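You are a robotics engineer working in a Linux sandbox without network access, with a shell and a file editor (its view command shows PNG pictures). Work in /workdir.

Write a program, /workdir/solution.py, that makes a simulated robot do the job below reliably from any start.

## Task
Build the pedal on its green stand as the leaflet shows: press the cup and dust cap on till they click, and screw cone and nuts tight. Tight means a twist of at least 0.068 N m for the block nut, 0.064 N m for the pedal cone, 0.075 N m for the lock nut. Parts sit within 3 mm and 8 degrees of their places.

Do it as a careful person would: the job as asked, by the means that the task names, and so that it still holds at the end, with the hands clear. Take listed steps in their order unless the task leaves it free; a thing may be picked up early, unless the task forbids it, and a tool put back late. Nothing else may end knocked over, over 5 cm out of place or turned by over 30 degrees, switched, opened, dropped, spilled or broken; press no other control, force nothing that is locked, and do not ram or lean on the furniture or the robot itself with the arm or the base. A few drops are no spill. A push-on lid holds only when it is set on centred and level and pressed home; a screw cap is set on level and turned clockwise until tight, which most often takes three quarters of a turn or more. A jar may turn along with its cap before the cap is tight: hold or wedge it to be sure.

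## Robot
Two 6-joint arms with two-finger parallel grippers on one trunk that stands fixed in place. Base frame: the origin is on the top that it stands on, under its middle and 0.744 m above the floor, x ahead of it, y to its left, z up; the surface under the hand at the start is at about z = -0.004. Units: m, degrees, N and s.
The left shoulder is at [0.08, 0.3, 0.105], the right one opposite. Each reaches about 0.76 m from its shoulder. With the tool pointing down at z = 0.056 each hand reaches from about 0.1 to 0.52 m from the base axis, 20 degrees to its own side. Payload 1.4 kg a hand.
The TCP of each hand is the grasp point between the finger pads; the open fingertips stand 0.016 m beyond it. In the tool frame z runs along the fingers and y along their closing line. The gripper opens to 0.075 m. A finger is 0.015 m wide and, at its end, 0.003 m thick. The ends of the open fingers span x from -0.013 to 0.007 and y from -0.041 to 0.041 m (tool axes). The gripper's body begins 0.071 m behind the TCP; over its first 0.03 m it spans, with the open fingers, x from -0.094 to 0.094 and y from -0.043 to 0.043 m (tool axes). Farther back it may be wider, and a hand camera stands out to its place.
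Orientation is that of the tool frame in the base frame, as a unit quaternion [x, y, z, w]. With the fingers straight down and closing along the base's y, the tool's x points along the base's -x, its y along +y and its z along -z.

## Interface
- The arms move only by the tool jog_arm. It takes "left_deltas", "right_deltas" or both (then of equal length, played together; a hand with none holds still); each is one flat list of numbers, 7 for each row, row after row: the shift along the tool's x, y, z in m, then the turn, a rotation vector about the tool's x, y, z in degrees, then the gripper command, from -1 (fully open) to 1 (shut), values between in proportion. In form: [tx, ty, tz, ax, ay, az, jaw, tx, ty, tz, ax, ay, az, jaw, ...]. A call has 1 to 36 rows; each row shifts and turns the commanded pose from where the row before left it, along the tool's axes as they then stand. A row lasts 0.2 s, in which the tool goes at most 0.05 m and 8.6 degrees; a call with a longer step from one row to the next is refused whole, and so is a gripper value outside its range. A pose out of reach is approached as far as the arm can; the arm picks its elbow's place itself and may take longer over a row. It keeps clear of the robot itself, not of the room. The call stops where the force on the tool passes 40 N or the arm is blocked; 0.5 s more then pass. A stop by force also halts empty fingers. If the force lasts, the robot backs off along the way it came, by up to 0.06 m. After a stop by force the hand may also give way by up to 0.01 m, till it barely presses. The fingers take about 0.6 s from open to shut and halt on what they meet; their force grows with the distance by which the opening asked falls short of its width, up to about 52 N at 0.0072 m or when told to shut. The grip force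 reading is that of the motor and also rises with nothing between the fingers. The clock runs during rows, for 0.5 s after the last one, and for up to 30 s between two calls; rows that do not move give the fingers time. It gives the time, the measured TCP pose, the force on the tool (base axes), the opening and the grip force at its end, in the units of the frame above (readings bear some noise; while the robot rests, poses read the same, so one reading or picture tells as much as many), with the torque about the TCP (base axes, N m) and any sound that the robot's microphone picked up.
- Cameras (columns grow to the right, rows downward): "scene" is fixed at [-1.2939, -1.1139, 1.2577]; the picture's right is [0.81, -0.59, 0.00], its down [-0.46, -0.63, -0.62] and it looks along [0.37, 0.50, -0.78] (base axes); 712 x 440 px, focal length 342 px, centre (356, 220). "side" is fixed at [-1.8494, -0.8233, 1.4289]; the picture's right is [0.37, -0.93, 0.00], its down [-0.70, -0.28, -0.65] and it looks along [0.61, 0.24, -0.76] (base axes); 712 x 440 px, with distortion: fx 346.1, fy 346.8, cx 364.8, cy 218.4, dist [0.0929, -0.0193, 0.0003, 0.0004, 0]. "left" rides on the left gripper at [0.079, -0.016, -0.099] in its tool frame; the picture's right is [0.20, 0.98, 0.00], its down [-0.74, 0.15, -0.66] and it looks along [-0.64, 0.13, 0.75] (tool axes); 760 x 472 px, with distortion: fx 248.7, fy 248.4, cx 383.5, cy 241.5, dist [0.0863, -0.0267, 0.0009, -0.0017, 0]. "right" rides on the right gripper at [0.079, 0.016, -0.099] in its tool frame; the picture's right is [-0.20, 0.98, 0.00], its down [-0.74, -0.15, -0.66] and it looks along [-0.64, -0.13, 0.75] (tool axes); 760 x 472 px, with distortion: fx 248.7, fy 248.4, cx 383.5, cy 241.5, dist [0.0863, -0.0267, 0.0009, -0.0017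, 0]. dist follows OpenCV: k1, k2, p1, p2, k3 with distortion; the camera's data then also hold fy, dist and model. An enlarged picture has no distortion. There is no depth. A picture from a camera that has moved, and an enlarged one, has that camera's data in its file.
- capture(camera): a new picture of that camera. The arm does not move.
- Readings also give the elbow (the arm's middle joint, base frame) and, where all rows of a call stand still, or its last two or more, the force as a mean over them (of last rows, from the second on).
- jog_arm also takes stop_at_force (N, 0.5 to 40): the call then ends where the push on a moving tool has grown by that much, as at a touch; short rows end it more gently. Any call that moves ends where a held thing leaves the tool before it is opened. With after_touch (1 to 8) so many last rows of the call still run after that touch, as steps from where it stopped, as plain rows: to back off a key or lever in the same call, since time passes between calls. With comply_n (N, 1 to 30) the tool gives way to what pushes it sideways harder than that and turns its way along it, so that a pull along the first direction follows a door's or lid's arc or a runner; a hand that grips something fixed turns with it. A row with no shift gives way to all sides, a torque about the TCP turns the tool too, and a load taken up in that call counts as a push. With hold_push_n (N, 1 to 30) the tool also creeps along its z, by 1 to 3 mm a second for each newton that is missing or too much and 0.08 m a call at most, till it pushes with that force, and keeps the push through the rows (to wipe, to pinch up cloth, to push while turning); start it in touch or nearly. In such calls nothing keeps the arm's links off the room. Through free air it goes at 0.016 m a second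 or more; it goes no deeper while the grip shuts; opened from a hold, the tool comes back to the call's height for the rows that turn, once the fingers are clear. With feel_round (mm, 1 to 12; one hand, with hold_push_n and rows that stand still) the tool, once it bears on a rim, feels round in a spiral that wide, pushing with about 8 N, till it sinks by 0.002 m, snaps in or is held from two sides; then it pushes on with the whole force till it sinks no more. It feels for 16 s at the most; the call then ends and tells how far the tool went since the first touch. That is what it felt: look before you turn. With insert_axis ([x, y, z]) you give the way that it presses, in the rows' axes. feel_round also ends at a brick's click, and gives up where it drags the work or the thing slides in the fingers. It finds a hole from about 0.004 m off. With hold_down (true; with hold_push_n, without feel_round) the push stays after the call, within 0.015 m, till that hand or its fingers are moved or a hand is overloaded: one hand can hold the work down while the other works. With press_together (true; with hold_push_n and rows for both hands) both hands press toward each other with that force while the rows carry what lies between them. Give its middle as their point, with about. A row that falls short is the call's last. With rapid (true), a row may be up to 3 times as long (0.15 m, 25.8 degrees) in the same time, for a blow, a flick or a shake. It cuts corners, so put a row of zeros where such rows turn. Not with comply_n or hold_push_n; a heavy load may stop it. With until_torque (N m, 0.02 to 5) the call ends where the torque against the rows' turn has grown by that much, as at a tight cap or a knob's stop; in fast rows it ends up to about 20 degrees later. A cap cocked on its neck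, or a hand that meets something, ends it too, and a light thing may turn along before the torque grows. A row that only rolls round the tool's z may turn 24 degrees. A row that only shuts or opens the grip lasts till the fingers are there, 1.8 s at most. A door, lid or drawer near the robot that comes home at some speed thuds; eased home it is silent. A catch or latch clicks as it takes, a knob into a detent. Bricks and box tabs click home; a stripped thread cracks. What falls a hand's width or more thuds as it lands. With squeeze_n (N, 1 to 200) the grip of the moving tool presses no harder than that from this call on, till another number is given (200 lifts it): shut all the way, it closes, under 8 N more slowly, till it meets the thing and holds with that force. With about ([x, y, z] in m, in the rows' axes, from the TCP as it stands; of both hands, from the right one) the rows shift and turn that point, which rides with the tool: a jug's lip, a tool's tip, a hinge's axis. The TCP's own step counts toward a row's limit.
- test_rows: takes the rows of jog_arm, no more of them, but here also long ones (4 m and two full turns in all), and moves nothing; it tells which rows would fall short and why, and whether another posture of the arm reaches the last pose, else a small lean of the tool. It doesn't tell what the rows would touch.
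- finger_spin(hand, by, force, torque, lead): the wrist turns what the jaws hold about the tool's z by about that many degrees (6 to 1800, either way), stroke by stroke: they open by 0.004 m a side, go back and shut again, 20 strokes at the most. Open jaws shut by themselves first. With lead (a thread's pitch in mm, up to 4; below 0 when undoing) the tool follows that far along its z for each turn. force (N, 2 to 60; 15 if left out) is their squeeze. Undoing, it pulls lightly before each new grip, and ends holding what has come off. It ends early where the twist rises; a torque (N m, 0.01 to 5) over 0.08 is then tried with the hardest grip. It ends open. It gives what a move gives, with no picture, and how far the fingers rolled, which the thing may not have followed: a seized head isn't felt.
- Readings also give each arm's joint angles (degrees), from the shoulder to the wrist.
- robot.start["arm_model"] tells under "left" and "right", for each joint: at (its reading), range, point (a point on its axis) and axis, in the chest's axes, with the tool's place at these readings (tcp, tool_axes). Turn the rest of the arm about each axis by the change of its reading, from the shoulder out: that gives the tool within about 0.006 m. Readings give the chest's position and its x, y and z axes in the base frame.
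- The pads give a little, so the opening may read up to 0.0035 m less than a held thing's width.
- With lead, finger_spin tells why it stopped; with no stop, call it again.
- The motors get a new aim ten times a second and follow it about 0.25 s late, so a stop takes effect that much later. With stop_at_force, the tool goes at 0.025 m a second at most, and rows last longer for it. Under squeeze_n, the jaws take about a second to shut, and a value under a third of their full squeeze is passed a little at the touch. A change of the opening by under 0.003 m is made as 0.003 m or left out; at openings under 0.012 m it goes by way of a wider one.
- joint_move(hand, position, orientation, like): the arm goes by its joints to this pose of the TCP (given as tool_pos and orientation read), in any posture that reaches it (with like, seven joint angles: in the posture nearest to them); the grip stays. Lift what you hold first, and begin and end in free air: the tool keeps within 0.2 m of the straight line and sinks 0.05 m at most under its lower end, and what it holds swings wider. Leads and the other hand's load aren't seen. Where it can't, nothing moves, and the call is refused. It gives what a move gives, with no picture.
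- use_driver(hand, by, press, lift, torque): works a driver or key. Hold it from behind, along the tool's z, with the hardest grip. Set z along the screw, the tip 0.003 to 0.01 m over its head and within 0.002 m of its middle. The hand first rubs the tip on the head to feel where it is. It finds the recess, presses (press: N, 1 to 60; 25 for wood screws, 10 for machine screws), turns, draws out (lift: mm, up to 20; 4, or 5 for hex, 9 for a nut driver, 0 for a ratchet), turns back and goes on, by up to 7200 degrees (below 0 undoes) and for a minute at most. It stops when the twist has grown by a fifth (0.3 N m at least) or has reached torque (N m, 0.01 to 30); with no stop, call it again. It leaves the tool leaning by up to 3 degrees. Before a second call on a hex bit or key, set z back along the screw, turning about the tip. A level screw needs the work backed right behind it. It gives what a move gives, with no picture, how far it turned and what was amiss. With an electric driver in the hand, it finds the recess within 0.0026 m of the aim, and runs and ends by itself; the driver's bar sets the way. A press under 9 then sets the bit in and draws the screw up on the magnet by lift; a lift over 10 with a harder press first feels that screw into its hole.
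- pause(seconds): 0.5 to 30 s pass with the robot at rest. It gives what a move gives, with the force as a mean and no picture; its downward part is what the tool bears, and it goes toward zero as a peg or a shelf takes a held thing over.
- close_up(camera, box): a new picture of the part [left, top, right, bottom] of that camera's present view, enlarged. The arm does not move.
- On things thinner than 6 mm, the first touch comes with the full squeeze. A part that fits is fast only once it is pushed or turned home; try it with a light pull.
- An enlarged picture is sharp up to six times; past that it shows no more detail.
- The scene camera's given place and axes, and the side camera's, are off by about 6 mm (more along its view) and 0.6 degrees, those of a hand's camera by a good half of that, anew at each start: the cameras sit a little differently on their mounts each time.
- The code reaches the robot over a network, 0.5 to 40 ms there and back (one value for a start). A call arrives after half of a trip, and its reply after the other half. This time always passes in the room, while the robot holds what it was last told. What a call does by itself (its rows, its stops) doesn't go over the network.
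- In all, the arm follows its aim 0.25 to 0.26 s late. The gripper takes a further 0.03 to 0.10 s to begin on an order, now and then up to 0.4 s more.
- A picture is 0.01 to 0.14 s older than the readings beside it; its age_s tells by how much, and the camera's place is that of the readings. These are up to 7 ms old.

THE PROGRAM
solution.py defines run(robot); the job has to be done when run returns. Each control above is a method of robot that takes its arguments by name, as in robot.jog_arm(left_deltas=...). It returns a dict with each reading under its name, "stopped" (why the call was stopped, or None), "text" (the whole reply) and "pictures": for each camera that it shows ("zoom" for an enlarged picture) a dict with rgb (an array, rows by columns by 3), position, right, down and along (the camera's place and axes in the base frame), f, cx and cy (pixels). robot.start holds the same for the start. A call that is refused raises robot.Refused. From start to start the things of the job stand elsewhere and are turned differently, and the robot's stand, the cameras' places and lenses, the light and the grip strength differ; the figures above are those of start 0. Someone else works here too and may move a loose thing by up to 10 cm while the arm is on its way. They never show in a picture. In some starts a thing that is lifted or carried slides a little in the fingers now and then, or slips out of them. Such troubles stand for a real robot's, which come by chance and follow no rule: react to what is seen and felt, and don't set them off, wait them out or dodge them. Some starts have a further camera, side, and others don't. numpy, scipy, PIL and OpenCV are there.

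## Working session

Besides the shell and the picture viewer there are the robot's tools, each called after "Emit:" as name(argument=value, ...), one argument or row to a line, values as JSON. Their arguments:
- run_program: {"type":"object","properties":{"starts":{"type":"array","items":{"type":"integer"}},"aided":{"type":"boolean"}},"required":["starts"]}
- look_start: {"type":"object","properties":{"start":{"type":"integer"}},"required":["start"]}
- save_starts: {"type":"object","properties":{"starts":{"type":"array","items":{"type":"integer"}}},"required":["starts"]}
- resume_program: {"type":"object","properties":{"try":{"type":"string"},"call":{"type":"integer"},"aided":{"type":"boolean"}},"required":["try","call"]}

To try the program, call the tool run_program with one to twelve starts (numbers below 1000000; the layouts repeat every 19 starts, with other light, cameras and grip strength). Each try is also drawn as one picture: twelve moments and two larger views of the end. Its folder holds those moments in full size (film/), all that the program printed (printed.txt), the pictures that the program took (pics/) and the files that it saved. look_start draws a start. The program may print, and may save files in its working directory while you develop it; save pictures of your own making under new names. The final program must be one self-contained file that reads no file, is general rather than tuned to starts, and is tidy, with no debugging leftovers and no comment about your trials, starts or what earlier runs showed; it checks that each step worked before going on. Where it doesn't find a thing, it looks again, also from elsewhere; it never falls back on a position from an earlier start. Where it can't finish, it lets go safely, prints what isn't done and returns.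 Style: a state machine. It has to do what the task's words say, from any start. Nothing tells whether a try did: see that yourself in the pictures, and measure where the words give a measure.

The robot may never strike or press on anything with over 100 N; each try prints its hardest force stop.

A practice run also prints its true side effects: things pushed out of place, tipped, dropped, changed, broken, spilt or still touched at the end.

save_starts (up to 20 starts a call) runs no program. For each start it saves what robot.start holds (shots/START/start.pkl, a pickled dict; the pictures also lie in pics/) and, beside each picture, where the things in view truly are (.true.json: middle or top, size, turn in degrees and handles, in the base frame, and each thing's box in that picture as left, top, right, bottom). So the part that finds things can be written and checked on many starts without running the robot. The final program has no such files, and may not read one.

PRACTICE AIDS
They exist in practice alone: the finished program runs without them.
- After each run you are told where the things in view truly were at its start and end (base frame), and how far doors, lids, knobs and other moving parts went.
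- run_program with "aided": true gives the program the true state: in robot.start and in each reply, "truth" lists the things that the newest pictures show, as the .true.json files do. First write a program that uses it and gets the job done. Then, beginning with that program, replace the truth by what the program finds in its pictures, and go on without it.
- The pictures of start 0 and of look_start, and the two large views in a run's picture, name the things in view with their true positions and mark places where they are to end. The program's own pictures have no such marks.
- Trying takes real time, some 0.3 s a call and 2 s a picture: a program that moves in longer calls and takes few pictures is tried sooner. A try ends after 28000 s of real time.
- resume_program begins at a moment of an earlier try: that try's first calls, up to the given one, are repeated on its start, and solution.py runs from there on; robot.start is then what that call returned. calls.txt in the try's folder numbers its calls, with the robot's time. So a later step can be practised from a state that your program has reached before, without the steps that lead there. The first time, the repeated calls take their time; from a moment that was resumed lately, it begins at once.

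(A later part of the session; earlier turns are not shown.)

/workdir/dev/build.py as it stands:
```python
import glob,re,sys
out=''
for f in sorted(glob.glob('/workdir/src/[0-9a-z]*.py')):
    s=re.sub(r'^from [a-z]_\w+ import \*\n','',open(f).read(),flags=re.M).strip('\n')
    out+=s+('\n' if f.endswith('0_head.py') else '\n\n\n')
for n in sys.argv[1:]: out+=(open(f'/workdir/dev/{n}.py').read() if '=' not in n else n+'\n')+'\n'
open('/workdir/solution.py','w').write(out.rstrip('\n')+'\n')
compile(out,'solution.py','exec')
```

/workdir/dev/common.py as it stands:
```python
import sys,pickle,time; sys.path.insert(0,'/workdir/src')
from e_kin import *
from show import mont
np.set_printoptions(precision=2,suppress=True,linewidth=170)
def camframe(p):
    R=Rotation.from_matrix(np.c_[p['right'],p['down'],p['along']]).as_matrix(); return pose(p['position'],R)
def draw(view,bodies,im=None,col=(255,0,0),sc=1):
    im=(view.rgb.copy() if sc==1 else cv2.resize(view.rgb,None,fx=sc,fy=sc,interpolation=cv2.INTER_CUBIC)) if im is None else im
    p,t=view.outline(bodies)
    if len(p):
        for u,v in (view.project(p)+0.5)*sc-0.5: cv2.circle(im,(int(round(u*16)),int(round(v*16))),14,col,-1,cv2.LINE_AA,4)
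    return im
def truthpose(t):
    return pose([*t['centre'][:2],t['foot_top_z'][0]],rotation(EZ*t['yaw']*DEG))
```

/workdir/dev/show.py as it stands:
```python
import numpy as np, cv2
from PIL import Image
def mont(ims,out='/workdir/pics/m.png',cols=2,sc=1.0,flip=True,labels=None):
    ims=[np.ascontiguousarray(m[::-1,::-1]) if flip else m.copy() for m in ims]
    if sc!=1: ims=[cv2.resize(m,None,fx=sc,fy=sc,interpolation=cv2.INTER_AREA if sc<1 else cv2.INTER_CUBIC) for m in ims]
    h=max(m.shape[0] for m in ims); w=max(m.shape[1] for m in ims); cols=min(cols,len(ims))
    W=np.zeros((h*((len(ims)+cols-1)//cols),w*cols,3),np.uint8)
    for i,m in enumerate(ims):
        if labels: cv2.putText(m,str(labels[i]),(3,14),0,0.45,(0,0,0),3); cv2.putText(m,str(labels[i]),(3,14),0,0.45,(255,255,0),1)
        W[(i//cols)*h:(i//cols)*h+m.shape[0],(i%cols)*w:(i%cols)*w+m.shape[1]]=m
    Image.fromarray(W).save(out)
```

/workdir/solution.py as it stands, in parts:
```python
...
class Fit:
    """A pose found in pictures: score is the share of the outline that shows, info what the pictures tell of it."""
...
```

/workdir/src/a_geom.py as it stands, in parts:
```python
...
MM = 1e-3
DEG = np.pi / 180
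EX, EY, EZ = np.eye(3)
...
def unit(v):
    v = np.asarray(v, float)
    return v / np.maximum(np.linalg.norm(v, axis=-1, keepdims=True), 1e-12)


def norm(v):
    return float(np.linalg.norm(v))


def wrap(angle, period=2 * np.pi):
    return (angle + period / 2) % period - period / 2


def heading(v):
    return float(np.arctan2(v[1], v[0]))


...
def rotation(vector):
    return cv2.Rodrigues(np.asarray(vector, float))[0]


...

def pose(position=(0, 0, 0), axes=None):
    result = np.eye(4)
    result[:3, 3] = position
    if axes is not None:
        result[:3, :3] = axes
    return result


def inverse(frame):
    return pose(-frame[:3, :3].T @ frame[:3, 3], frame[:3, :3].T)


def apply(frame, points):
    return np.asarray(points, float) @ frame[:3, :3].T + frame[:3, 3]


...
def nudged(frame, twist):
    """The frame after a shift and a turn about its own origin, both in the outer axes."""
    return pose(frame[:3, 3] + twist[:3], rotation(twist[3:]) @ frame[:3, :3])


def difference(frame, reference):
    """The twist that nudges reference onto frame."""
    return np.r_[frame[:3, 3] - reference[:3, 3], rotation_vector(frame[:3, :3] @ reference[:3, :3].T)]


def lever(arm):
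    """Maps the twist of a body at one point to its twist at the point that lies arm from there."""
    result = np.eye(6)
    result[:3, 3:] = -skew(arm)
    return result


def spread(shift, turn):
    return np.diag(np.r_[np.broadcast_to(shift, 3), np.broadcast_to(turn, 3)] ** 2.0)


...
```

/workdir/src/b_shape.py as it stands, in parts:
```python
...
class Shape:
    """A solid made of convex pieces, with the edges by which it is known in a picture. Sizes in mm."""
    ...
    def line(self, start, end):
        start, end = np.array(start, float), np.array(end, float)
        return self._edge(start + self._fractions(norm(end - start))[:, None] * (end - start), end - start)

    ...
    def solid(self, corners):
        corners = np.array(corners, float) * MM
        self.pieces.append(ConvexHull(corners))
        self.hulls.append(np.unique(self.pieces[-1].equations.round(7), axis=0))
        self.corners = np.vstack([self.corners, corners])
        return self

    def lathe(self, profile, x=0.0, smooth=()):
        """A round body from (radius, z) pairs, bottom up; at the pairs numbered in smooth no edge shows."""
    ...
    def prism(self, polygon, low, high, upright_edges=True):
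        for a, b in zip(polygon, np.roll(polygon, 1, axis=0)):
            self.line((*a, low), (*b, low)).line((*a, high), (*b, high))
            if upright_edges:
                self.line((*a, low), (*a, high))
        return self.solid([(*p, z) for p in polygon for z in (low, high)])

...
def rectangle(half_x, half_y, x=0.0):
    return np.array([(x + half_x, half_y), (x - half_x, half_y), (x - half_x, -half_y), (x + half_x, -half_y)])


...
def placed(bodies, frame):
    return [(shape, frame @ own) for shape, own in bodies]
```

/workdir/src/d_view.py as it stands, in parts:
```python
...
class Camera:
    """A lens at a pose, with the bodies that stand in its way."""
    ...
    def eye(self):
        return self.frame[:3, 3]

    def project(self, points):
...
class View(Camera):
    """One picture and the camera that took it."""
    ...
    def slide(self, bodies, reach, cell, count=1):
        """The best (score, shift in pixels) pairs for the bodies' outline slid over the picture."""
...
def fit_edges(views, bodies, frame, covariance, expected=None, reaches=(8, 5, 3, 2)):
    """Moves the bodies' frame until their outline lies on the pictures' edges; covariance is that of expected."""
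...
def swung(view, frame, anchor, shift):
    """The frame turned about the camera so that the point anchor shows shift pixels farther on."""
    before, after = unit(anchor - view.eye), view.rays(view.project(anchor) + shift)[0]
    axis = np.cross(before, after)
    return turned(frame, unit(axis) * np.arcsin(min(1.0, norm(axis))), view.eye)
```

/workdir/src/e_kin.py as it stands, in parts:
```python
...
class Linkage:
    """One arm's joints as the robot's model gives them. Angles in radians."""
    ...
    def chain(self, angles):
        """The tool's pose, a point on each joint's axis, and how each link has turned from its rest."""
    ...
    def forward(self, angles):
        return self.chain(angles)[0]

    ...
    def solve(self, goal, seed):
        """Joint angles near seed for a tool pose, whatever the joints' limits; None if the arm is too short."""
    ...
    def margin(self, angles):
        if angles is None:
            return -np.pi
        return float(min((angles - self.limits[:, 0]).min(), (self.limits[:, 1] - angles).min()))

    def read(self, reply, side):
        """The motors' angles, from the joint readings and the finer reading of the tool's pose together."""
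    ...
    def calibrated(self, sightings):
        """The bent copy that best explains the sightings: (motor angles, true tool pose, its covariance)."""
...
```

```bash
cd /workdir && cat > src/f_arm.py <<'E'
from e_kin import *


# ---------------------------------------------------------------- one arm

class Setback(Exception):
    """A step that did not work out and may be tried again."""


class Arm:
    """Moves one arm to true poses, in spite of its friction and of the flaws in its readings."""
    WIDEST = 75 * MM
    HIGH = np.array([0, -20, 80, 85, 90, 0]) * DEG
    STEP_SCATTER = np.array([0.12, 0.25, 0.25, 0.15, 0.15, 0.15]) * DEG
    SLACK = spread(0.7 * MM, 0.12 * DEG)
    LIMIT_MARGIN = 2.5 * DEG

    def __init__(self, robot, side):
        self.robot, self.side = robot, side
        self.outward = 1 if side == "left" else -1
        self.told = self.drawn = self.real = Linkage(robot.start, side)
        self.sightings = []
        self.slack = np.zeros(6)
        self.lag = np.outer([-1, 1], [0.35, 0.6, 0.8, 0.9, 0.65, 0.65]) * DEG
        self.opening = self.WIDEST
        self.part = None
        self._take(robot.start)
        self.aim, self.adrift = self.angles, True
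        self.lens = robot.start["pictures"][side]
        axes = Rotation.from_matrix(np.transpose([self.lens[k] for k in ("right", "down", "along")])).as_matrix()
        self.mount = pose(np.array([79, -16 * self.outward, -99]) * MM, self.hand[:3, :3].T @ axes)
        self.links = [Shape(50).lathe([(radius, -radius), (radius, norm(link) / MM + radius)])
                      for radius, link in zip(LINK_RADII, np.diff(self.told.points[1:5], axis=0))]

    def _take(self, reply):
        self.reply = reply
        self.angles = self.told.read(reply, self.side)
        self.width = reply[self.side + "_gripper_width"]

    # where it is

    @property
    def hand(self):
        return nudged(self.real.forward(self.angles), self.slack)

    @property
    def foot(self):
        return self.real.points[0]

    def reach(self, hand, seed=None):
        """The motor angles for a true pose of the hand, or None."""
        if seed is None:
            seed = np.array([0, 20, 85, 45, 90, 0]) * DEG
            wrist = apply(hand, np.array([-44, 0, -166]) * MM)
            seed[0] = wrap(heading(self.real.forward(seed)[:3, 3] - self.foot) - heading(wrist - self.foot))
            seed[5] = -heading(self.real.forward(seed)[:3, :3].T @ hand[:3, 0])
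        angles = self.real.solve(nudged(hand, -self.slack), seed)
        return angles if self.real.margin(angles) > self.LIMIT_MARGIN else None

    def hand_bodies(self, hand, width):
        fingers = [(shape, hand @ pose(EY * side * width / 2)) for side, shape in FINGERS.items()]
        return [*fingers, (PALM, hand), (CAMERA_CASE, hand @ self.mount)]

    def link_bodies(self, angles):
        points = self.real.chain(angles)[1]
        return [(shape, pose(a, upright(b - a))) for shape, a, b in zip(self.links, points[1:], points[2:])]

    def bodies(self):
        return self.hand_bodies(self.hand, self.width) + self.link_bodies(self.angles)

    def learn(self, camera, information):
        """Takes in where the camera truly is; information is that of its pose."""
        to_hand = lever((camera @ inverse(self.mount))[:3, 3] - camera[:3, 3])
        covariance = to_hand @ np.linalg.inv(information + np.eye(6)) @ to_hand.T + self.SLACK
        self.sightings.append((self.angles, camera, covariance))
        self.recalibrate()

    def recalibrate(self):
        self.real = self.drawn.calibrated([(angles, camera @ inverse(self.mount), covariance)
                                           for angles, camera, covariance in self.sightings])
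        self.slack = np.zeros(6)

    # moving

    def command(self, aims, openings=None, **options):
        """Sends the motors through aims, a row or more for each. Tells why the call stopped early, if it did."""
        rows, most = [], np.array([48 * MM, 8.3 * DEG]) * (3 if options.get("rapid") else 1)
        for aim, opening in zip(aims, [self.opening] * len(aims) if openings is None else openings):
            aim = np.clip(aim, self.told.limits[:, 0] + 0.5 * DEG, self.told.limits[:, 1] - 0.5 * DEG)
            for count in itertools.count(1):
                frames = [self.told.forward(angles) for angles in np.linspace(self.aim, aim, count + 1)]
                steps = np.array([difference(inverse(a) @ b, HERE) for a, b in zip(frames, frames[1:])])
                if (np.linalg.norm(steps.reshape(-1, 2, 3), axis=2) < most).all():
                    break
            jaw = np.clip(1 - 2 * opening / self.WIDEST, -1, 1)
            rows += [[*step[:3], *step[3:] / DEG, jaw] for step in steps]
            self.aim, self.opening = aim, opening
        for first in range(0, len(rows), 36):
            deltas = {self.side + "_deltas": np.ravel(rows[first:first + 36]).tolist()}
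            self._take(self.robot.jog_arm(**deltas, **options))
            if self.reply["stopped"]:
                self.aim, self.adrift = self.angles, True
                return self.reply["stopped"]
        return None

    def leading(self, path):
        """Aims that lead each joint along path by the lag that its friction causes."""
        aims, way = [], np.zeros(6)
        for before, angles in zip([self.angles, *path], path):
            way = np.clip(way + (angles - before) / (0.04 * DEG), -1, 1)
            aims.append(angles + (self.lag[0] * (1 - way) + self.lag[1] * (1 + way)) / 2)
        return aims

    def drive(self, path):
        """Goes through the motor angles of path in free air, and learns the joints' lag from where it ends."""
        before, aims = self.angles, self.leading(path)
        stopped = self.command([*aims, aims[-1]])
        if stopped:
            raise Setback(f"the {self.side} arm was stopped: {stopped}")
        lag, way = self.aim - self.angles, np.sign(aims[-1] - path[-1] - self.lag.mean(axis=0))
        for joint in np.nonzero(((self.angles - before) * way > 0.05 * DEG) & (np.abs(lag) < 2.2 * DEG))[0]:
            row = int(way[joint] > 0)
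            self.lag[row, joint] += np.clip(0.25 * (lag[joint] - self.lag[row, joint]), -0.1 * DEG, 0.1 * DEG)

    def take_bearings(self):
        """In free air, makes the robot's commanded pose agree with the aim that is kept here."""
        frame = self.told.forward(self.aim)
        self._take(self.robot.joint_move(hand=self.side, position=frame[:3, 3].tolist(),
                                         orientation=Rotation.from_matrix(frame[:3, :3]).as_quat().tolist(),
                                         like=np.insert(self.aim / DEG, 2, 0).tolist()))
        self.adrift = False

    def set_opening(self, opening, **options):
        self.command([self.aim] * 2, [opening] * 2, **options)

    # seeing

    def camera(self, hand=None, blockers=()):
        hand = self.hand if hand is None else hand
        return Camera(self.lens, hand @ self.mount, [*self.hand_bodies(hand, self.width)[:3], *blockers])

    def look(self, points=None, blockers=(), border=12):
        """A picture, enlarged around the points if any are given."""
        camera = self.camera(blockers=blockers)
        if points is None:
            return View(self.robot.capture(camera=self.side)["pictures"][self.side], camera.frame, camera.blockers)
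        pixels = np.clip(camera.project(points), 0, camera.size)
        low, high = pixels.min(axis=0), pixels.max(axis=0)
        size = camera.size * np.clip(((high - low + 2 * border) / camera.size).max(), 1 / 6, 0.7)
        corner = np.clip((low + high - size) / 2, 0, camera.size - size)
        reply = self.robot.close_up(camera=self.side, box=[int(v) for v in (*corner, *(corner + size))])
        return View(reply["pictures"]["zoom"], camera.frame, camera.blockers)
E
python3 - <<'E'
s=open('/workdir/src/a_geom.py').read()
s=s.replace('''def pose(position''','''def upright(axis):
    """The least turn that takes z onto axis."""
    hinge = np.cross(EZ, axis)
    return rotation((unit(hinge) if norm(hinge) > 1e-9 else EX) * np.arctan2(norm(hinge), axis[2]))


def pose(position''')
open('/workdir/src/a_geom.py','w').write(s)
E
cat > dev/exp4.py <<'E'
import pickle
def run(robot):
    log=[]
    for side in('left','right'):
        a=Arm(robot,side); q=a.HIGH.copy(); q[0]=a.angles[0]
        a.command([q]); a.take_bearings()
        for j1,j6 in((40,0),(5,60),(5,-60)):
            q=a.HIGH+np.array([j1,0,0,0,0,j6])*DEG*a.outward; a.drive([q]); print(side,((a.angles-q)/DEG).round(2))
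            r=robot.capture(camera=side); log.append((side,a.angles,a.camera().frame,r['pictures'][side],r['truth']))
    pickle.dump(dict(log=log,truth=robot.start['truth']),open('log.pkl','wb'))
E
sed -i 's/from e_kin import/from f_arm import/' dev/common.py; python3 dev/build.py exp4
```

```text
(no output)
```

Emit:
run_program(
  starts=[0,8,4,15],
  aided=true,
)

```text
start 0: the program ran to its end; ended at 22 s after 16 calls; force stops 0; side effects: none; picture: runs/008_start0/film.png
truly, at the start (base frame, m): chrome barrel middle [0.477, 0.16, 0.048], turned -131.0 degrees; tread block middle [0.503, 0.237, 0.048], turned -54.0 degrees; tread block middle [0.622, 0.206, 0.036], turned -144.0 degrees; end plate middle [0.429, 0.249, 0.018], turned -131.0 degrees; ball cage middle [0.29, -0.055, 0.018], turned -131.0 degrees; block nut middle [0.507, 0.3, 0.017], turned -131.0 degrees; block nut middle [0.469, 0.333, 0.017], turned -131.0 degrees; pedal cup middle [0.409, 0.052, 0.015], turned -1.0 degrees; pedal cone middle [0.25, -0.1, 0.018], turned -131.0 degrees; dust cap middle [0.212, -0.184, 0.009], turned -3.0 degrees; pedal stand middle [0.364, 0.106, 0.09], turned -131.0 degrees; rubber-block footpedal board middle [0.364, 0.106, 0.009], turned -131.0 degrees; leaflet middle [0.525, -0.121, 0.129], turned -129.0 degrees; green work shorts middle [0.723, 0.478, 0.029], its own corners (two of the hem, then the upper outer ends) [[0.761, 0.506, -0.003], [0.657, 0.584, -0.003], [0.589, 0.505, 0.002], [0.684, 0.388, -0.002]], the middle of its top edge [0.653, 0.513, -0.003], 18% lying open; sprung saddle board middle [0.349, 0.119, -0.278], turned -131.0 degrees
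truly, at the end (base frame, m): chrome barrel middle [0.477, 0.16, 0.048], turned -131.0 degrees; tread block middle [0.503, 0.237, 0.048], turned -54.0 degrees; tread block middle [0.622, 0.206, 0.036], turned -144.0 degrees; end plate middle [0.429, 0.249, 0.018], turned -131.0 degrees; ball cage middle [0.29, -0.055, 0.018], turned -131.0 degrees; copper washer middle [0.261, 0.05, 0.018], turned -131.0 degrees; block nut middle [0.507, 0.3, 0.017], turned -131.0 degrees; block nut middle [0.469, 0.333, 0.017], turned -131.0 degrees; pedal cup middle [0.409, 0.052, 0.015], turned -1.0 degrees; pedal cone middle [0.25, -0.1, 0.018], turned -131.0 degrees; lock nut middle [0.222, 0.004, 0.017], turned -131.0 degrees; dust cap middle [0.212, -0.184, 0.009], turned -3.0 degrees; pedal stand middle [0.364, 0.106, 0.09], turned -131.0 degrees; leaflet middle [0.525, -0.121, 0.129], turned -129.0 degrees; rubber-block footpedal board middle [0.364, 0.106, 0.009], turned -131.0 degrees
left [ 0.34  0.17  0.1  -0.05 -0.07  0.06]
left [ 0.08 -0.1   0.13  0.19  1.03 -0.25]
left [-0.28  0.21 -0.17  0.07 -0.05  0.61]
right [ 0.67 -0.24  0.29 -0.2   0.73  0.97]
right [ 0.2   0.31 -0.12  0.47 -0.89  0.42]
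right [-0.13  0.04  0.12  0.09 -0.05 -0.75]

start 8: the program crashed; ended at 15 s after 11 calls; force stops 1, the hardest at 46 N; side effects: none; picture: runs/008_start8/film.png
truly, at the start (base frame, m): chrome barrel middle [0.592, 0.045, 0.045], turned -168.0 degrees; tread block middle [0.649, 0.104, 0.045], turned -156.0 degrees; tread block middle [0.778, 0.184, 0.005], turned 86.0 degrees; end plate middle [0.606, 0.145, 0.015], turned -168.0 degrees; copper washer middle [0.353, 0.085, 0.015], turned -168.0 degrees; block nut middle [0.689, 0.189, 0.015], turned -168.0 degrees; pedal cup middle [0.372, -0.003, 0.016], turned -168.0 degrees; dust cap middle [0.182, -0.046, 0.006], turned -107.0 degrees; pedal stand middle [0.469, 0.069, 0.088], turned -168.0 degrees; rubber-block footpedal board middle [0.469, 0.069, 0.006], turned -168.0 degrees; leaflet middle [0.572, -0.158, 0.126], turned -169.0 degrees
truly, at the end (base frame, m): chrome barrel middle [0.592, 0.045, 0.045], turned -168.0 degrees; tread block middle [0.649, 0.104, 0.045], turned -156.0 degrees; tread block middle [0.778, 0.184, 0.005], turned 86.0 degrees; end plate middle [0.606, 0.145, 0.015], turned -168.0 degrees; ball cage middle [0.314, -0.015, 0.015], turned -168.0 degrees; copper washer middle [0.353, 0.085, 0.015], turned -168.0 degrees; pedal cup middle [0.372, -0.003, 0.016], turned -168.0 degrees; pedal cone middle [0.255, -0.028, 0.015], turned -168.0 degrees; lock nut middle [0.295, 0.073, 0.014], turned -168.0 degrees; dust cap middle [0.182, -0.046, 0.006], turned -107.0 degrees; leaflet middle [0.572, -0.158, 0.126], turned -169.0 degrees; pedal stand middle [0.469, 0.069, 0.088], turned -168.0 degrees; rubber-block footpedal board middle [0.469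, 0.069, 0.006], turned -168.0 degrees
left [-0.36  0.34  0.02  0.21  0.64 -0.09]
left [-0.3   0.01  0.2  -0.01 -0.73 -0.57]
left [ 0.35 -0.01  0.05 -0.08  0.19  0.91]
Traceback (most recent call last):
  File "solution.py", line 756, in run
    q=a.HIGH+np.array([j1,0,0,0,0,j6])*DEG*a.outward; a.drive([q]); print(side,((a.angles-q)/DEG).round(2))
                                                      ~~~~~~~^^^^^
  File "solution.py", line 713, in drive
    raise Setback(f"the {self.side} arm was stopped: {stopped}")
<run_path>.Setback: the right arm was stopped: stopped in row 6 (right hand): the force on the tool passed its limit at 46 N (the readings are from after the stop); the commanded pose is now the measured one

start 4: the program ran to its end; ended at 22 s after 16 calls; force stops 0; side effects: none; picture: runs/008_start4/film.png
truly, at the start (base frame, m): chrome barrel middle [0.353, 0.174, 0.045], turned -98.0 degrees; tread block middle [0.186, 0.045, 0.045], turned -156.0 degrees; tread block middle [0.378, 0.329, 0.045], turned 38.0 degrees; block nut middle [0.302, 0.307, 0.015], turned -98.0 degrees; pedal cup middle [0.369, -0.04, 0.012], turned -167.0 degrees; dust cap middle [0.235, -0.227, 0.006], turned 177.0 degrees; leaflet middle [0.574, 0.111, 0.126], turned -104.0 degrees; pedal stand middle [0.287, 0.067, 0.088], turned -98.0 degrees; rubber-block footpedal board middle [0.287, 0.067, 0.006], turned -98.0 degrees; green work shorts middle [0.386, 0.574, 0.027], its own corners (two of the hem, then the upper outer ends) [[0.403, 0.618, -0.005], [0.274, 0.628, -0.005], [0.26, 0.524, -0.001], [0.403, 0.478, -0.004]], the middle of its top edge [0.309, 0.565, -0.005], 18% lying open
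truly, at the end (base frame, m): chrome barrel middle [0.353, 0.174, 0.045], turned -98.0 degrees; tread block middle [0.186, 0.045, 0.045], turned -156.0 degrees; tread block middle [0.378, 0.329, 0.045], turned 38.0 degrees; end plate middle [0.264, 0.222, 0.016], turned -98.0 degrees; ball cage middle [0.313, -0.108, 0.015], turned -98.0 degrees; copper washer middle [0.232, -0.036, 0.015], turned -98.0 degrees; block nut middle [0.302, 0.307, 0.015], turned -98.0 degrees; pedal cup middle [0.369, -0.04, 0.012], turned -167.0 degrees; pedal cone middle [0.304, -0.168, 0.015], turned -98.0 degrees; lock nut middle [0.223, -0.095, 0.015], turned -98.0 degrees; dust cap middle [0.235, -0.227, 0.006], turned 177.0 degrees; pedal stand middle [0.287, 0.067, 0.088], turned -98.0 degrees; green work shorts middle [0.386, 0.574, 0.027], its own corners (two of the hem, then the upper outer ends) [[0.403, 0.618, -0.005], [0.274, 0.628, -0.005], [0.26, 0.524, -0.001], [0.403, 0.478, -0.004]], the middle of its top edge [0.309, 0.565, -0.005], 18% lying open; rubber-block footpedal board middle [0.287, 0.067, 0.006], turned -98.0 degrees; leaflet middle [0.574, 0.111, 0.126], turned -104.0 degrees
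left [-0.26  0.58 -0.01  0.19 -0.09 -0.23]
left [ 0.16 -0.11 -0.03  0.1   0.07 -0.01]
left [-0.3   0.35  0.08 -0.12 -0.09  0.71]
right [-0.32  0.06  0.41 -0.06  0.93 -0.42]
right [ 0.39  0.07 -0.29  0.28 -0.46  0.59]
right [ 0.07 -0.29  0.15  0.02  0.4  -0.62]

start 15: the program ran to its end; ended at 22 s after 16 calls; force stops 0; side effects: none; picture: runs/008_start15/film.png
truly, at the start (base frame, m): chrome barrel middle [0.415, 0.18, 0.048], turned -125.0 degrees; tread block middle [0.454, 0.154, 0.048], turned 72.0 degrees; tread block middle [0.333, 0.37, 0.036], turned 73.0 degrees; end plate middle [0.357, 0.263, 0.018], turned -125.0 degrees; block nut middle [0.43, 0.323, 0.017], turned -125.0 degrees; block nut middle [0.389, 0.351, 0.017], turned -125.0 degrees; pedal cup middle [0.427, 0.042, 0.002], turned 40.0 degrees; dust cap middle [0.262, -0.205, 0.008], turned 68.0 degrees; pedal stand middle [0.308, 0.115, 0.09], turned -125.0 degrees; rubber-block footpedal board middle [0.308, 0.115, 0.008], turned -125.0 degrees; leaflet middle [0.507, -0.062, 0.128], turned -129.0 degrees; green work shorts middle [0.626, 0.522, 0.029], its own corners (two of the hem, then the upper outer ends) [[0.661, 0.553, -0.003], [0.55, 0.621, -0.003], [0.49, 0.535, 0.001], [0.597, 0.429, -0.002]], the middle of its top edge [0.552, 0.549, -0.003], 18% lying open
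truly, at the end (base frame, m): chrome barrel middle [0.415, 0.18, 0.048], turned -125.0 degrees; tread block middle [0.454, 0.154, 0.048], turned 72.0 degrees; tread block middle [0.333, 0.37, 0.036], turned 73.0 degrees; end plate middle [0.357, 0.263, 0.018], turned -125.0 degrees; ball cage middle [0.251, -0.053, 0.018], turned -125.0 degrees; copper washer middle [0.212, 0.048, 0.018], turned -125.0 degrees; block nut middle [0.43, 0.323, 0.017], turned -125.0 degrees; pedal cup middle [0.427, 0.042, 0.002], turned 40.0 degrees; pedal cone middle [0.216, -0.102, 0.017], turned -125.0 degrees; lock nut middle [0.177, -0.001, 0.017], turned -125.0 degrees; dust cap middle [0.262, -0.205, 0.008], turned 68.0 degrees; pedal stand middle [0.308, 0.115, 0.09], turned -125.0 degrees; rubber-block footpedal board middle [0.308, 0.115, 0.008], turned -125.0 degrees; leaflet middle [0.507, -0.062, 0.128], turned -129.0 degrees
left [-0.14 -0.42  0.82 -0.19  0.05 -1.17]
left [ 0.09  0.54  0.01  0.11  0.05 -0.37]
left [-0.21 -0.22  0.09 -0.13 -0.02  0.9 ]
right [-0.04  0.37 -0.02  0.27  0.61 -0.27]
right [-0.19 -0.02 -0.04  0.2  -0.58  0.32]
right [ 0.12  0.01  0.23 -0.11  0.15 -0.47]
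```

```bash
cd /workdir && cut -c1-200 runs/008_start8/calls.txt; ls runs/008_start8/film; python3 -c "
from PIL import Image
im=Image.open('runs/008_start8/film.png'); print(im.size)"
```

```text
1 1.8 s jog_arm
2 2.5 s joint_move
3 4.2 s jog_arm
4 4.2 s capture
5 7.4 s jog_arm
6 7.4 s capture
7 11.1 s jog_arm
8 11.1 s capture
9 12.3 s jog_arm
10 13.0 s joint_move
11 14.6 s jog_arm
00_0s.png
01_0s.png
02_7s.png
03_7s.png
04_7s.png
05_7s.png
06_13s.png
07_13s.png
08_13s.png
09_13s.png
10_15s.png
11_15s.png
(1280, 1000)
```

View /workdir/runs/008_start8/film.png

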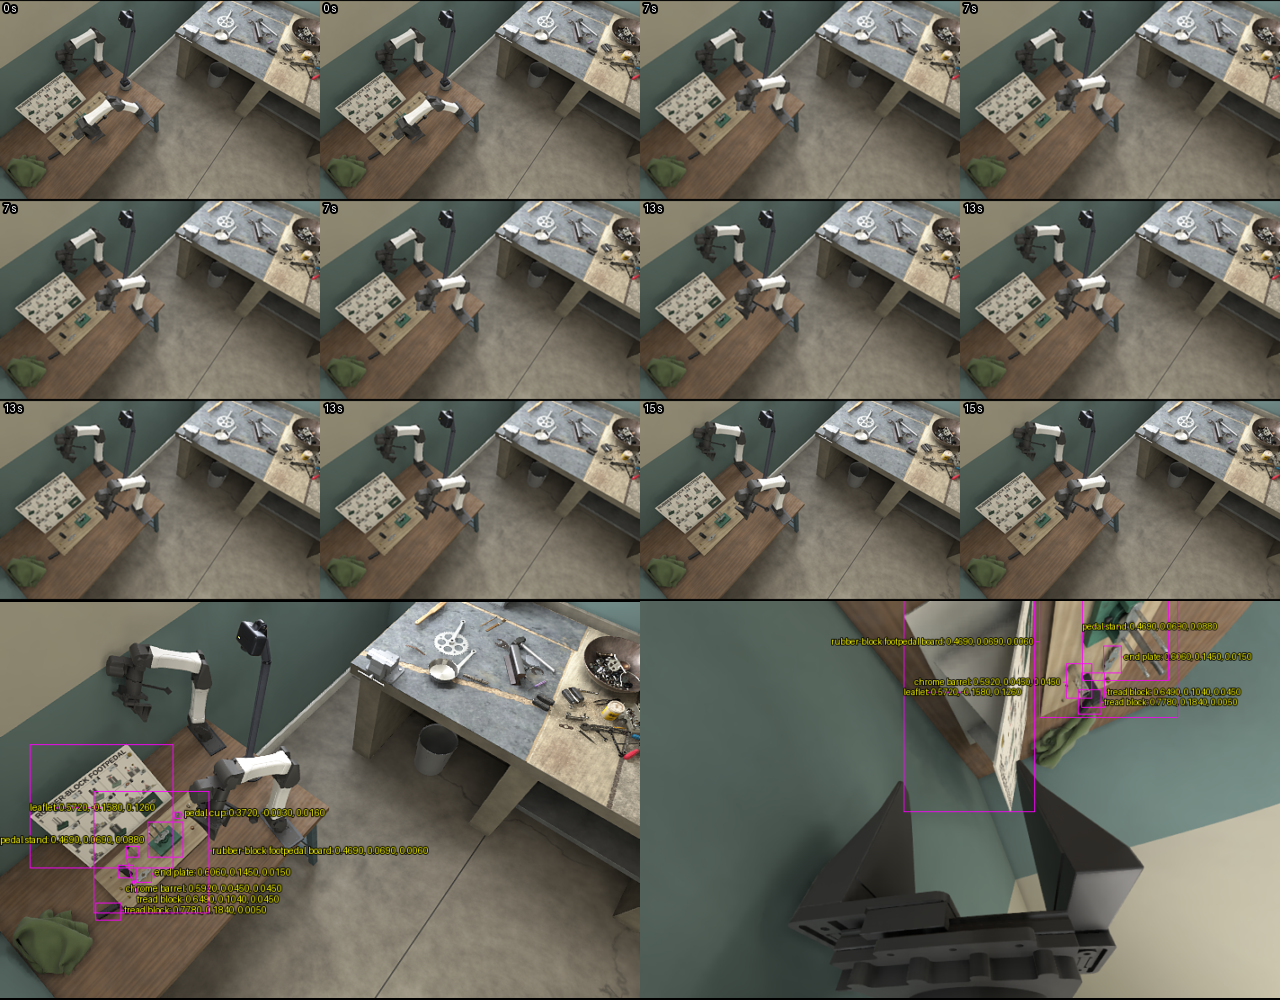

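```bash
cd /workdir && python3 -c "
from PIL import Image
a=Image.open('runs/008_start8/film/11_15s.png'); print(a.size); w,h=a.size
b=Image.open('runs/008_start8/film/09_13s.png')
W=Image.new('RGB',(1500,1000))
for i,m in enumerate((b,a)): W.paste(m.crop((int(w*.12),0,int(w*.52),int(h*.45))).resize((750,520),Image.LANCZOS),(750*i,0))
import glob; print(glob.glob('runs/008_start8/pics/*png'))
W.paste(Image.open('shots/8/pics/000_scene.png'),(0,520)); W.paste(Image.open('shots/8/pics/000_right.png').rotate(180),(740,520))
W.save('pics/m.png')"; python3 -c "
import pickle
s=pickle.load(open('/workdir/shots/8/start.pkl','rb')); print(s['right_joint angles'],s['right_tool_pos'],s['right_orientation'],s['arm_model']['right'])"
```

```text
(640, 400)
['runs/008_start8/pics/000_scene.png', 'runs/008_start8/pics/000_left.png', 'runs/008_start8/pics/004_left.png', 'runs/008_start8/pics/000_right.png', 'runs/008_start8/pics/007_left.png', 'runs/008_start8/pics/009_left.png', 'runs/008_start8/pics/000_side.png']
[0.9, -21.3, 0.0, 111.5, 60.7, 89.5, 0.9] [0.3078, -0.294, 0.1789] [-0.002, 0.968, 0.008, 0.251] {'at': [0.92, -21.26, 0.0, 111.46, 60.73, 89.53, 0.88], 'range': [[-148.0, 173.0], [-88.0, 118.0], [0.0, 0.0], [2.0, 175.0], [-88.0, 88.0], [2.0, 178.0], [-118.0, 118.0]], 'point': [[0.06, -0.3, -0.0409], [0.08, -0.2997, 0.0], [0.08, -0.2997, 0.0], [-0.0157, -0.3012, 0.2461], [0.2295, -0.2972, 0.3052], [0.2999, -0.2961, 0.2597], [0.2826, -0.2961, 0.2097]], 'axis': [[0.0, 0.0, 1.0], [-0.0161, 0.9999, 0.0], [0.0, 0.0, 0.0], [-0.0161, 0.9999, 0.0], [-0.0161, 0.9999, 0.0], [-0.8739, -0.0141, -0.4858], [0.4856, 0.016, -0.874]], 'slides': [False, False, False, False, False, False, False], 'tcp': [0.3077, -0.294, 0.0738], 'tool_axes': [[-0.8741, 0.0012, -0.4857], [-0.0067, 0.9999, 0.0146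], [0.4856, 0.016, -0.874]]}
```

View /workdir/pics/m.png

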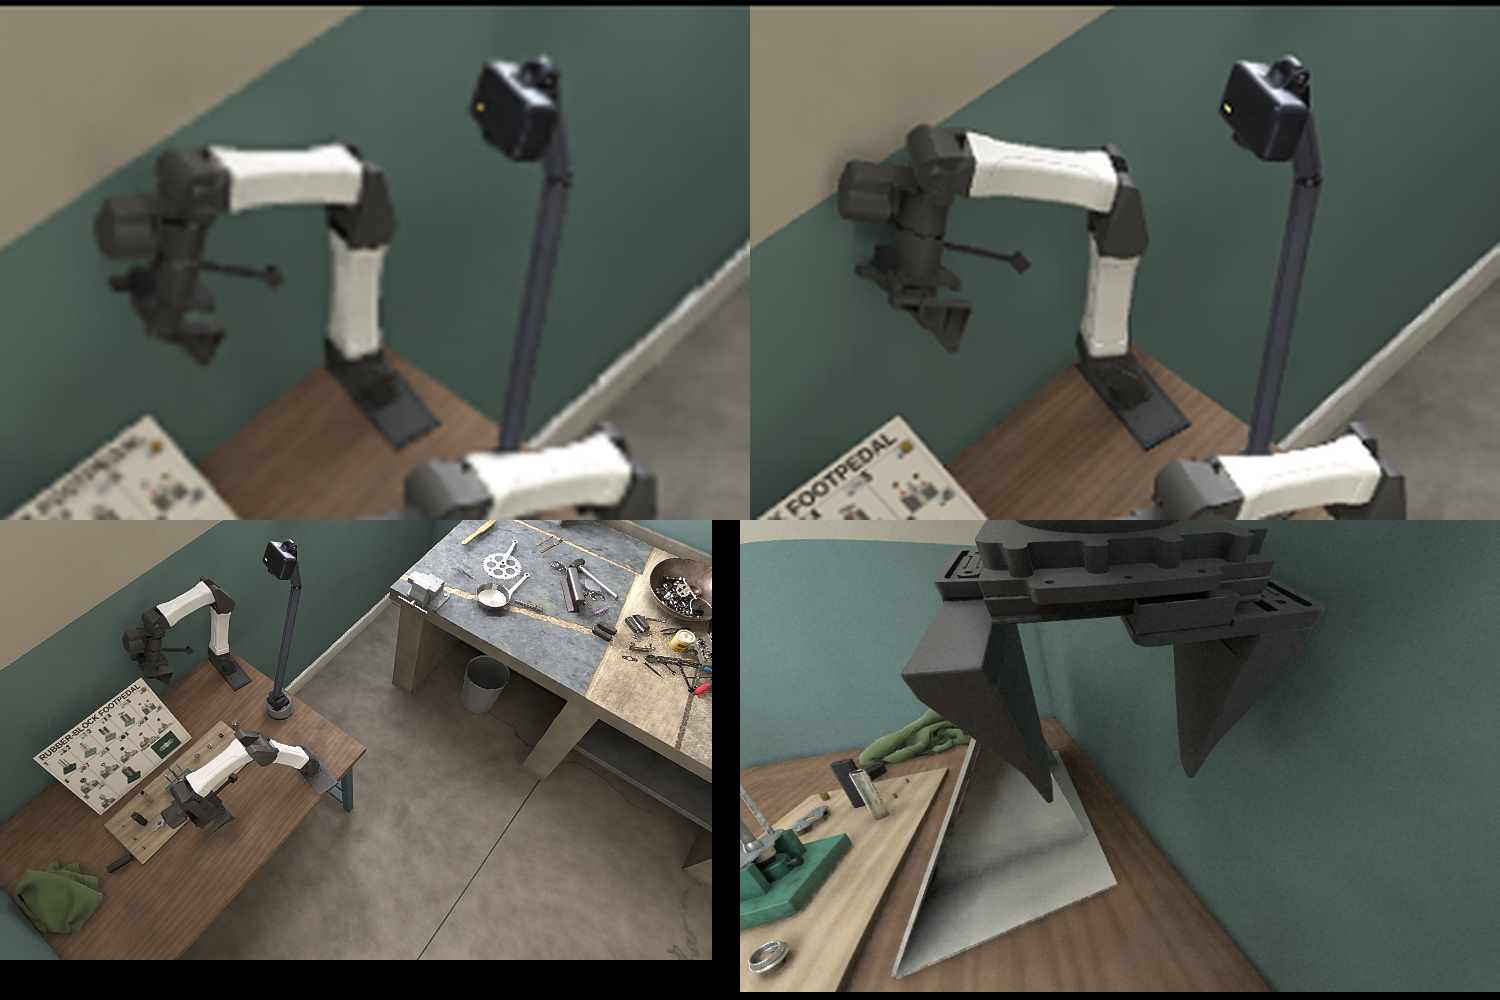

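```bash
cd /workdir
cd dev && python3 - <<'E'
from common import *
ims=[]
for s in(0,8,4,15):
    for n in('004','007','009'): ims.append(cv2.imread(f'../runs/008_start{s}/pics/{n}_left.png')[:,:,::-1])
mont(ims,cols=3,sc=.6)
E
```

```text
(no output)
```

View /workdir/pics/m.png

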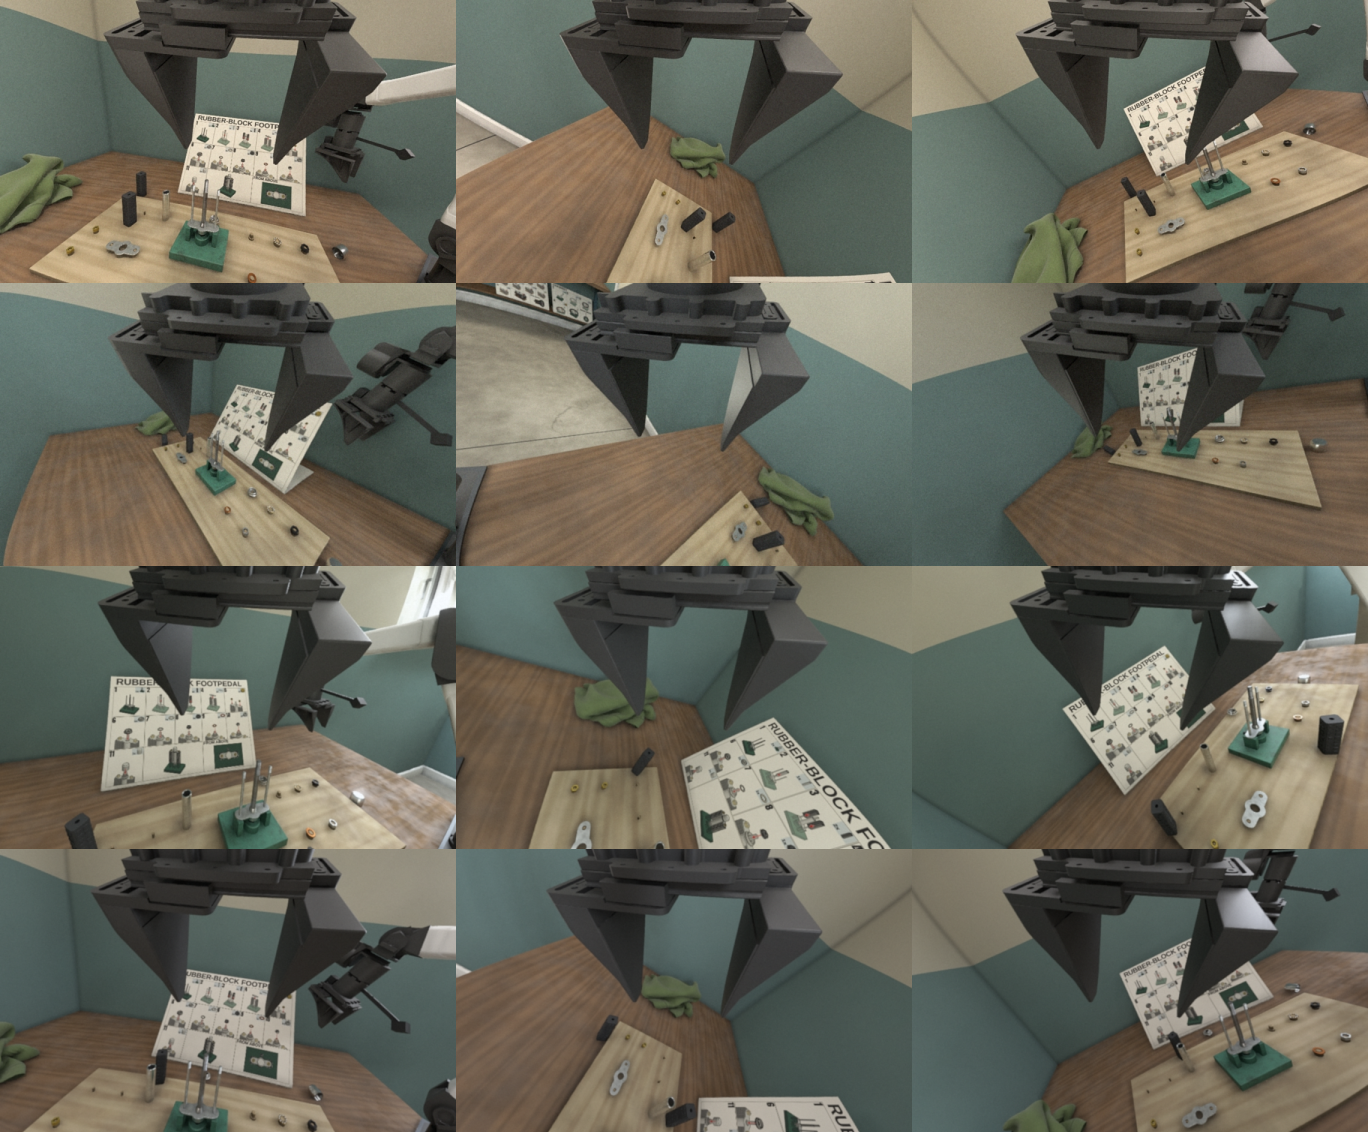

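```bash
cd /workdir && cat > src/g_find.py <<'E'
from f_arm import *


# ---------------------------------------------------------------- finding things in pictures

def on_level(view, pixels, height):
    """Where the rays through the pixels come down to a height; far away for those that do not."""
    rays = view.rays(pixels)
    return view.eye + rays * (height - view.eye[2]) / np.minimum(rays[:, 2:], -0.01)


def camera_doubt(view, frame, shift, turn):
    """The covariance that a doubt about the camera's pose gives to a frame in its view."""
    carry = lever(frame[:3, 3] - view.eye)
    return carry @ spread(shift, turn) @ carry.T


def best_fit(view, bodies, guesses, reach, doubt, tries=3):
    """Slides each guessed frame over the picture by up to reach pixels, and fits the likeliest places."""
    middle = np.mean([apply(own, shape.middle) for shape, own in bodies], axis=0)
    pixels = max(shape.radius for shape, _ in bodies) * view.focal[0] / norm(apply(guesses[0], middle) - view.eye)
    cell = int(np.clip(round(pixels / 35), 2, 6))
    places = [(score, swung(view, guess, apply(guess, middle), shift)) for guess in guesses
              for score, shift in view.slide(placed(bodies, guess), reach, cell, tries)]
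    places.sort(key=lambda place: -place[0])
    fits = [fit_edges([view], bodies, frame, doubt(frame), reaches=(2.5 * cell, 2 * cell, 4, 3, 2))
            for _, frame in places[:tries]]
    return max(fits, key=lambda fit: fit.score, default=Fit(guesses[0]))


def find_stand(view):
    """The best fit of the stand to the green patches of a picture whose camera is placed in the base frame."""
    green = (view.tone[..., 2] - view.tone[..., 1] / 2 > 0.33) & (view.tone[..., 2] > 0.27)
    mask = cv2.morphologyEx(green.astype(np.uint8), cv2.MORPH_CLOSE, np.ones((7, 7), np.uint8))
    _, _, stats, centres = cv2.connectedComponentsWithStats(mask)
    best = Fit(HERE)
    for area, centre in zip(stats[1:, cv2.CC_STAT_AREA], centres[1:]):
        spot = on_level(view, centre, 25 * MM)[0]
        distance = norm(spot - view.eye)
        if distance < 1.0 and 0.0015 < area * (distance / view.focal[0]) ** 2 < 0.06:
            guesses = [pose(view.eye + scale * (spot - view.eye) - 20 * MM * EZ, rotation(EZ * yaw * DEG))
                       for scale in (0.86, 0.93, 1, 1.07, 1.15) for yaw in range(0, 180, 12)]
            fit = best_fit(view, [(STAND, HERE)], guesses, 24, lambda f: camera_doubt(view, f, 40 * MM, 8 * DEG), 8)
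            best = max(best, fit, key=lambda fit: fit.score)
    return best
E
sed -i 's/from f_arm import/from g_find import/' dev/common.py; cat > dev/t1.py <<'E'
from common import *
class R:
    def __init__(s,n): s.start=pickle.load(open(f'../shots/{n}/start.pkl','rb'))
ims=[];out=[]
for s in(0,4,15):
    d=pickle.load(open(f'../runs/008_start{s}/log.pkl','rb')); th={t['name']:t for t in d['truth']}
    S=truthpose(th['pedal stand']); Lf=inverse(S)@truthpose(th['leaflet'])
    for side,q,cam,p,_ in d['log']:
        a=Arm(R(s),side); a.angles=q; c=a.camera(); v=View(p,c.frame,c.blockers); t=time.time(); f=find_stand(v)
        print(s,side,'%.2f'%f.score,(f.frame[:3,3]-S[:3,3])/MM,'%.1fs'%(time.time()-t))
        if f.score>.4:
            F=f.frame if f.frame[:3,0]@S[:3,0]>0 else f.frame@pose(axes=rotation(EZ*np.pi))
            B=[(STAND,HERE),(BOARD,HERE)]; g=fit_edges([v],B,F,spread(.02,.1),reaches=(8,6,4,3,2)); F=g.frame
            v.frame=inverse(F)@v.frame; v.blockers=placed(v.blockers,inverse(F)); out.append((s,p,v.frame,a.hand_bodies(inverse(F)@a.hand,a.width)[:3],Lf))
            L=Shape(10).prism(rectangle(210,96.5),0,265); W=Shape(10).line((-900,400,-12),(700,400,-12)).solid([(0,0,-50),(1,0,-50),(0,1,-50),(0,0,-51)]); L.hulls=[]
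            ims.append(draw(v,B+[(L,Lf),(W,HERE)]))
pickle.dump(out,open('t1.pkl','wb')); mont(ims[:4])
E
cd dev; python3 t1.py
```

```text
0 left 0.61 [-0.91 -3.01  6.4 ] 1.0s
0 left 0.00 [-364. -106.   -8.] 0.0s
0 left 0.61 [ 1.84 -1.71  3.85] 1.0s
0 right 0.00 [-364. -106.   -8.] 0.0s
0 right 0.64 [38.83  0.55 29.08] 1.0s
0 right 0.00 [-364. -106.   -8.] 0.0s
4 left 0.62 [ -6.3  -27.62  17.23] 0.9s
4 left 0.00 [-287.  -67.   -5.] 0.0s
4 left 0.70 [  5.4  -18.7   17.33] 1.0s
4 right 0.00 [-287.  -67.   -5.] 0.0s
4 right 0.62 [ 6.79 21.09 16.57] 1.1s
4 right 0.00 [-287.  -67.   -5.] 0.0s
15 left 0.00 [-308. -115.   -8.] 0.0s
15 left 0.00 [-308. -115.   -8.] 0.0s
15 left 0.00 [-308. -115.   -8.] 0.0s
15 right 0.00 [-308. -115.   -8.] 0.0s
15 right 0.61 [-9.64  7.7   8.57] 1.1s
15 right 0.00 [-308. -115.   -8.] 0.0s
```

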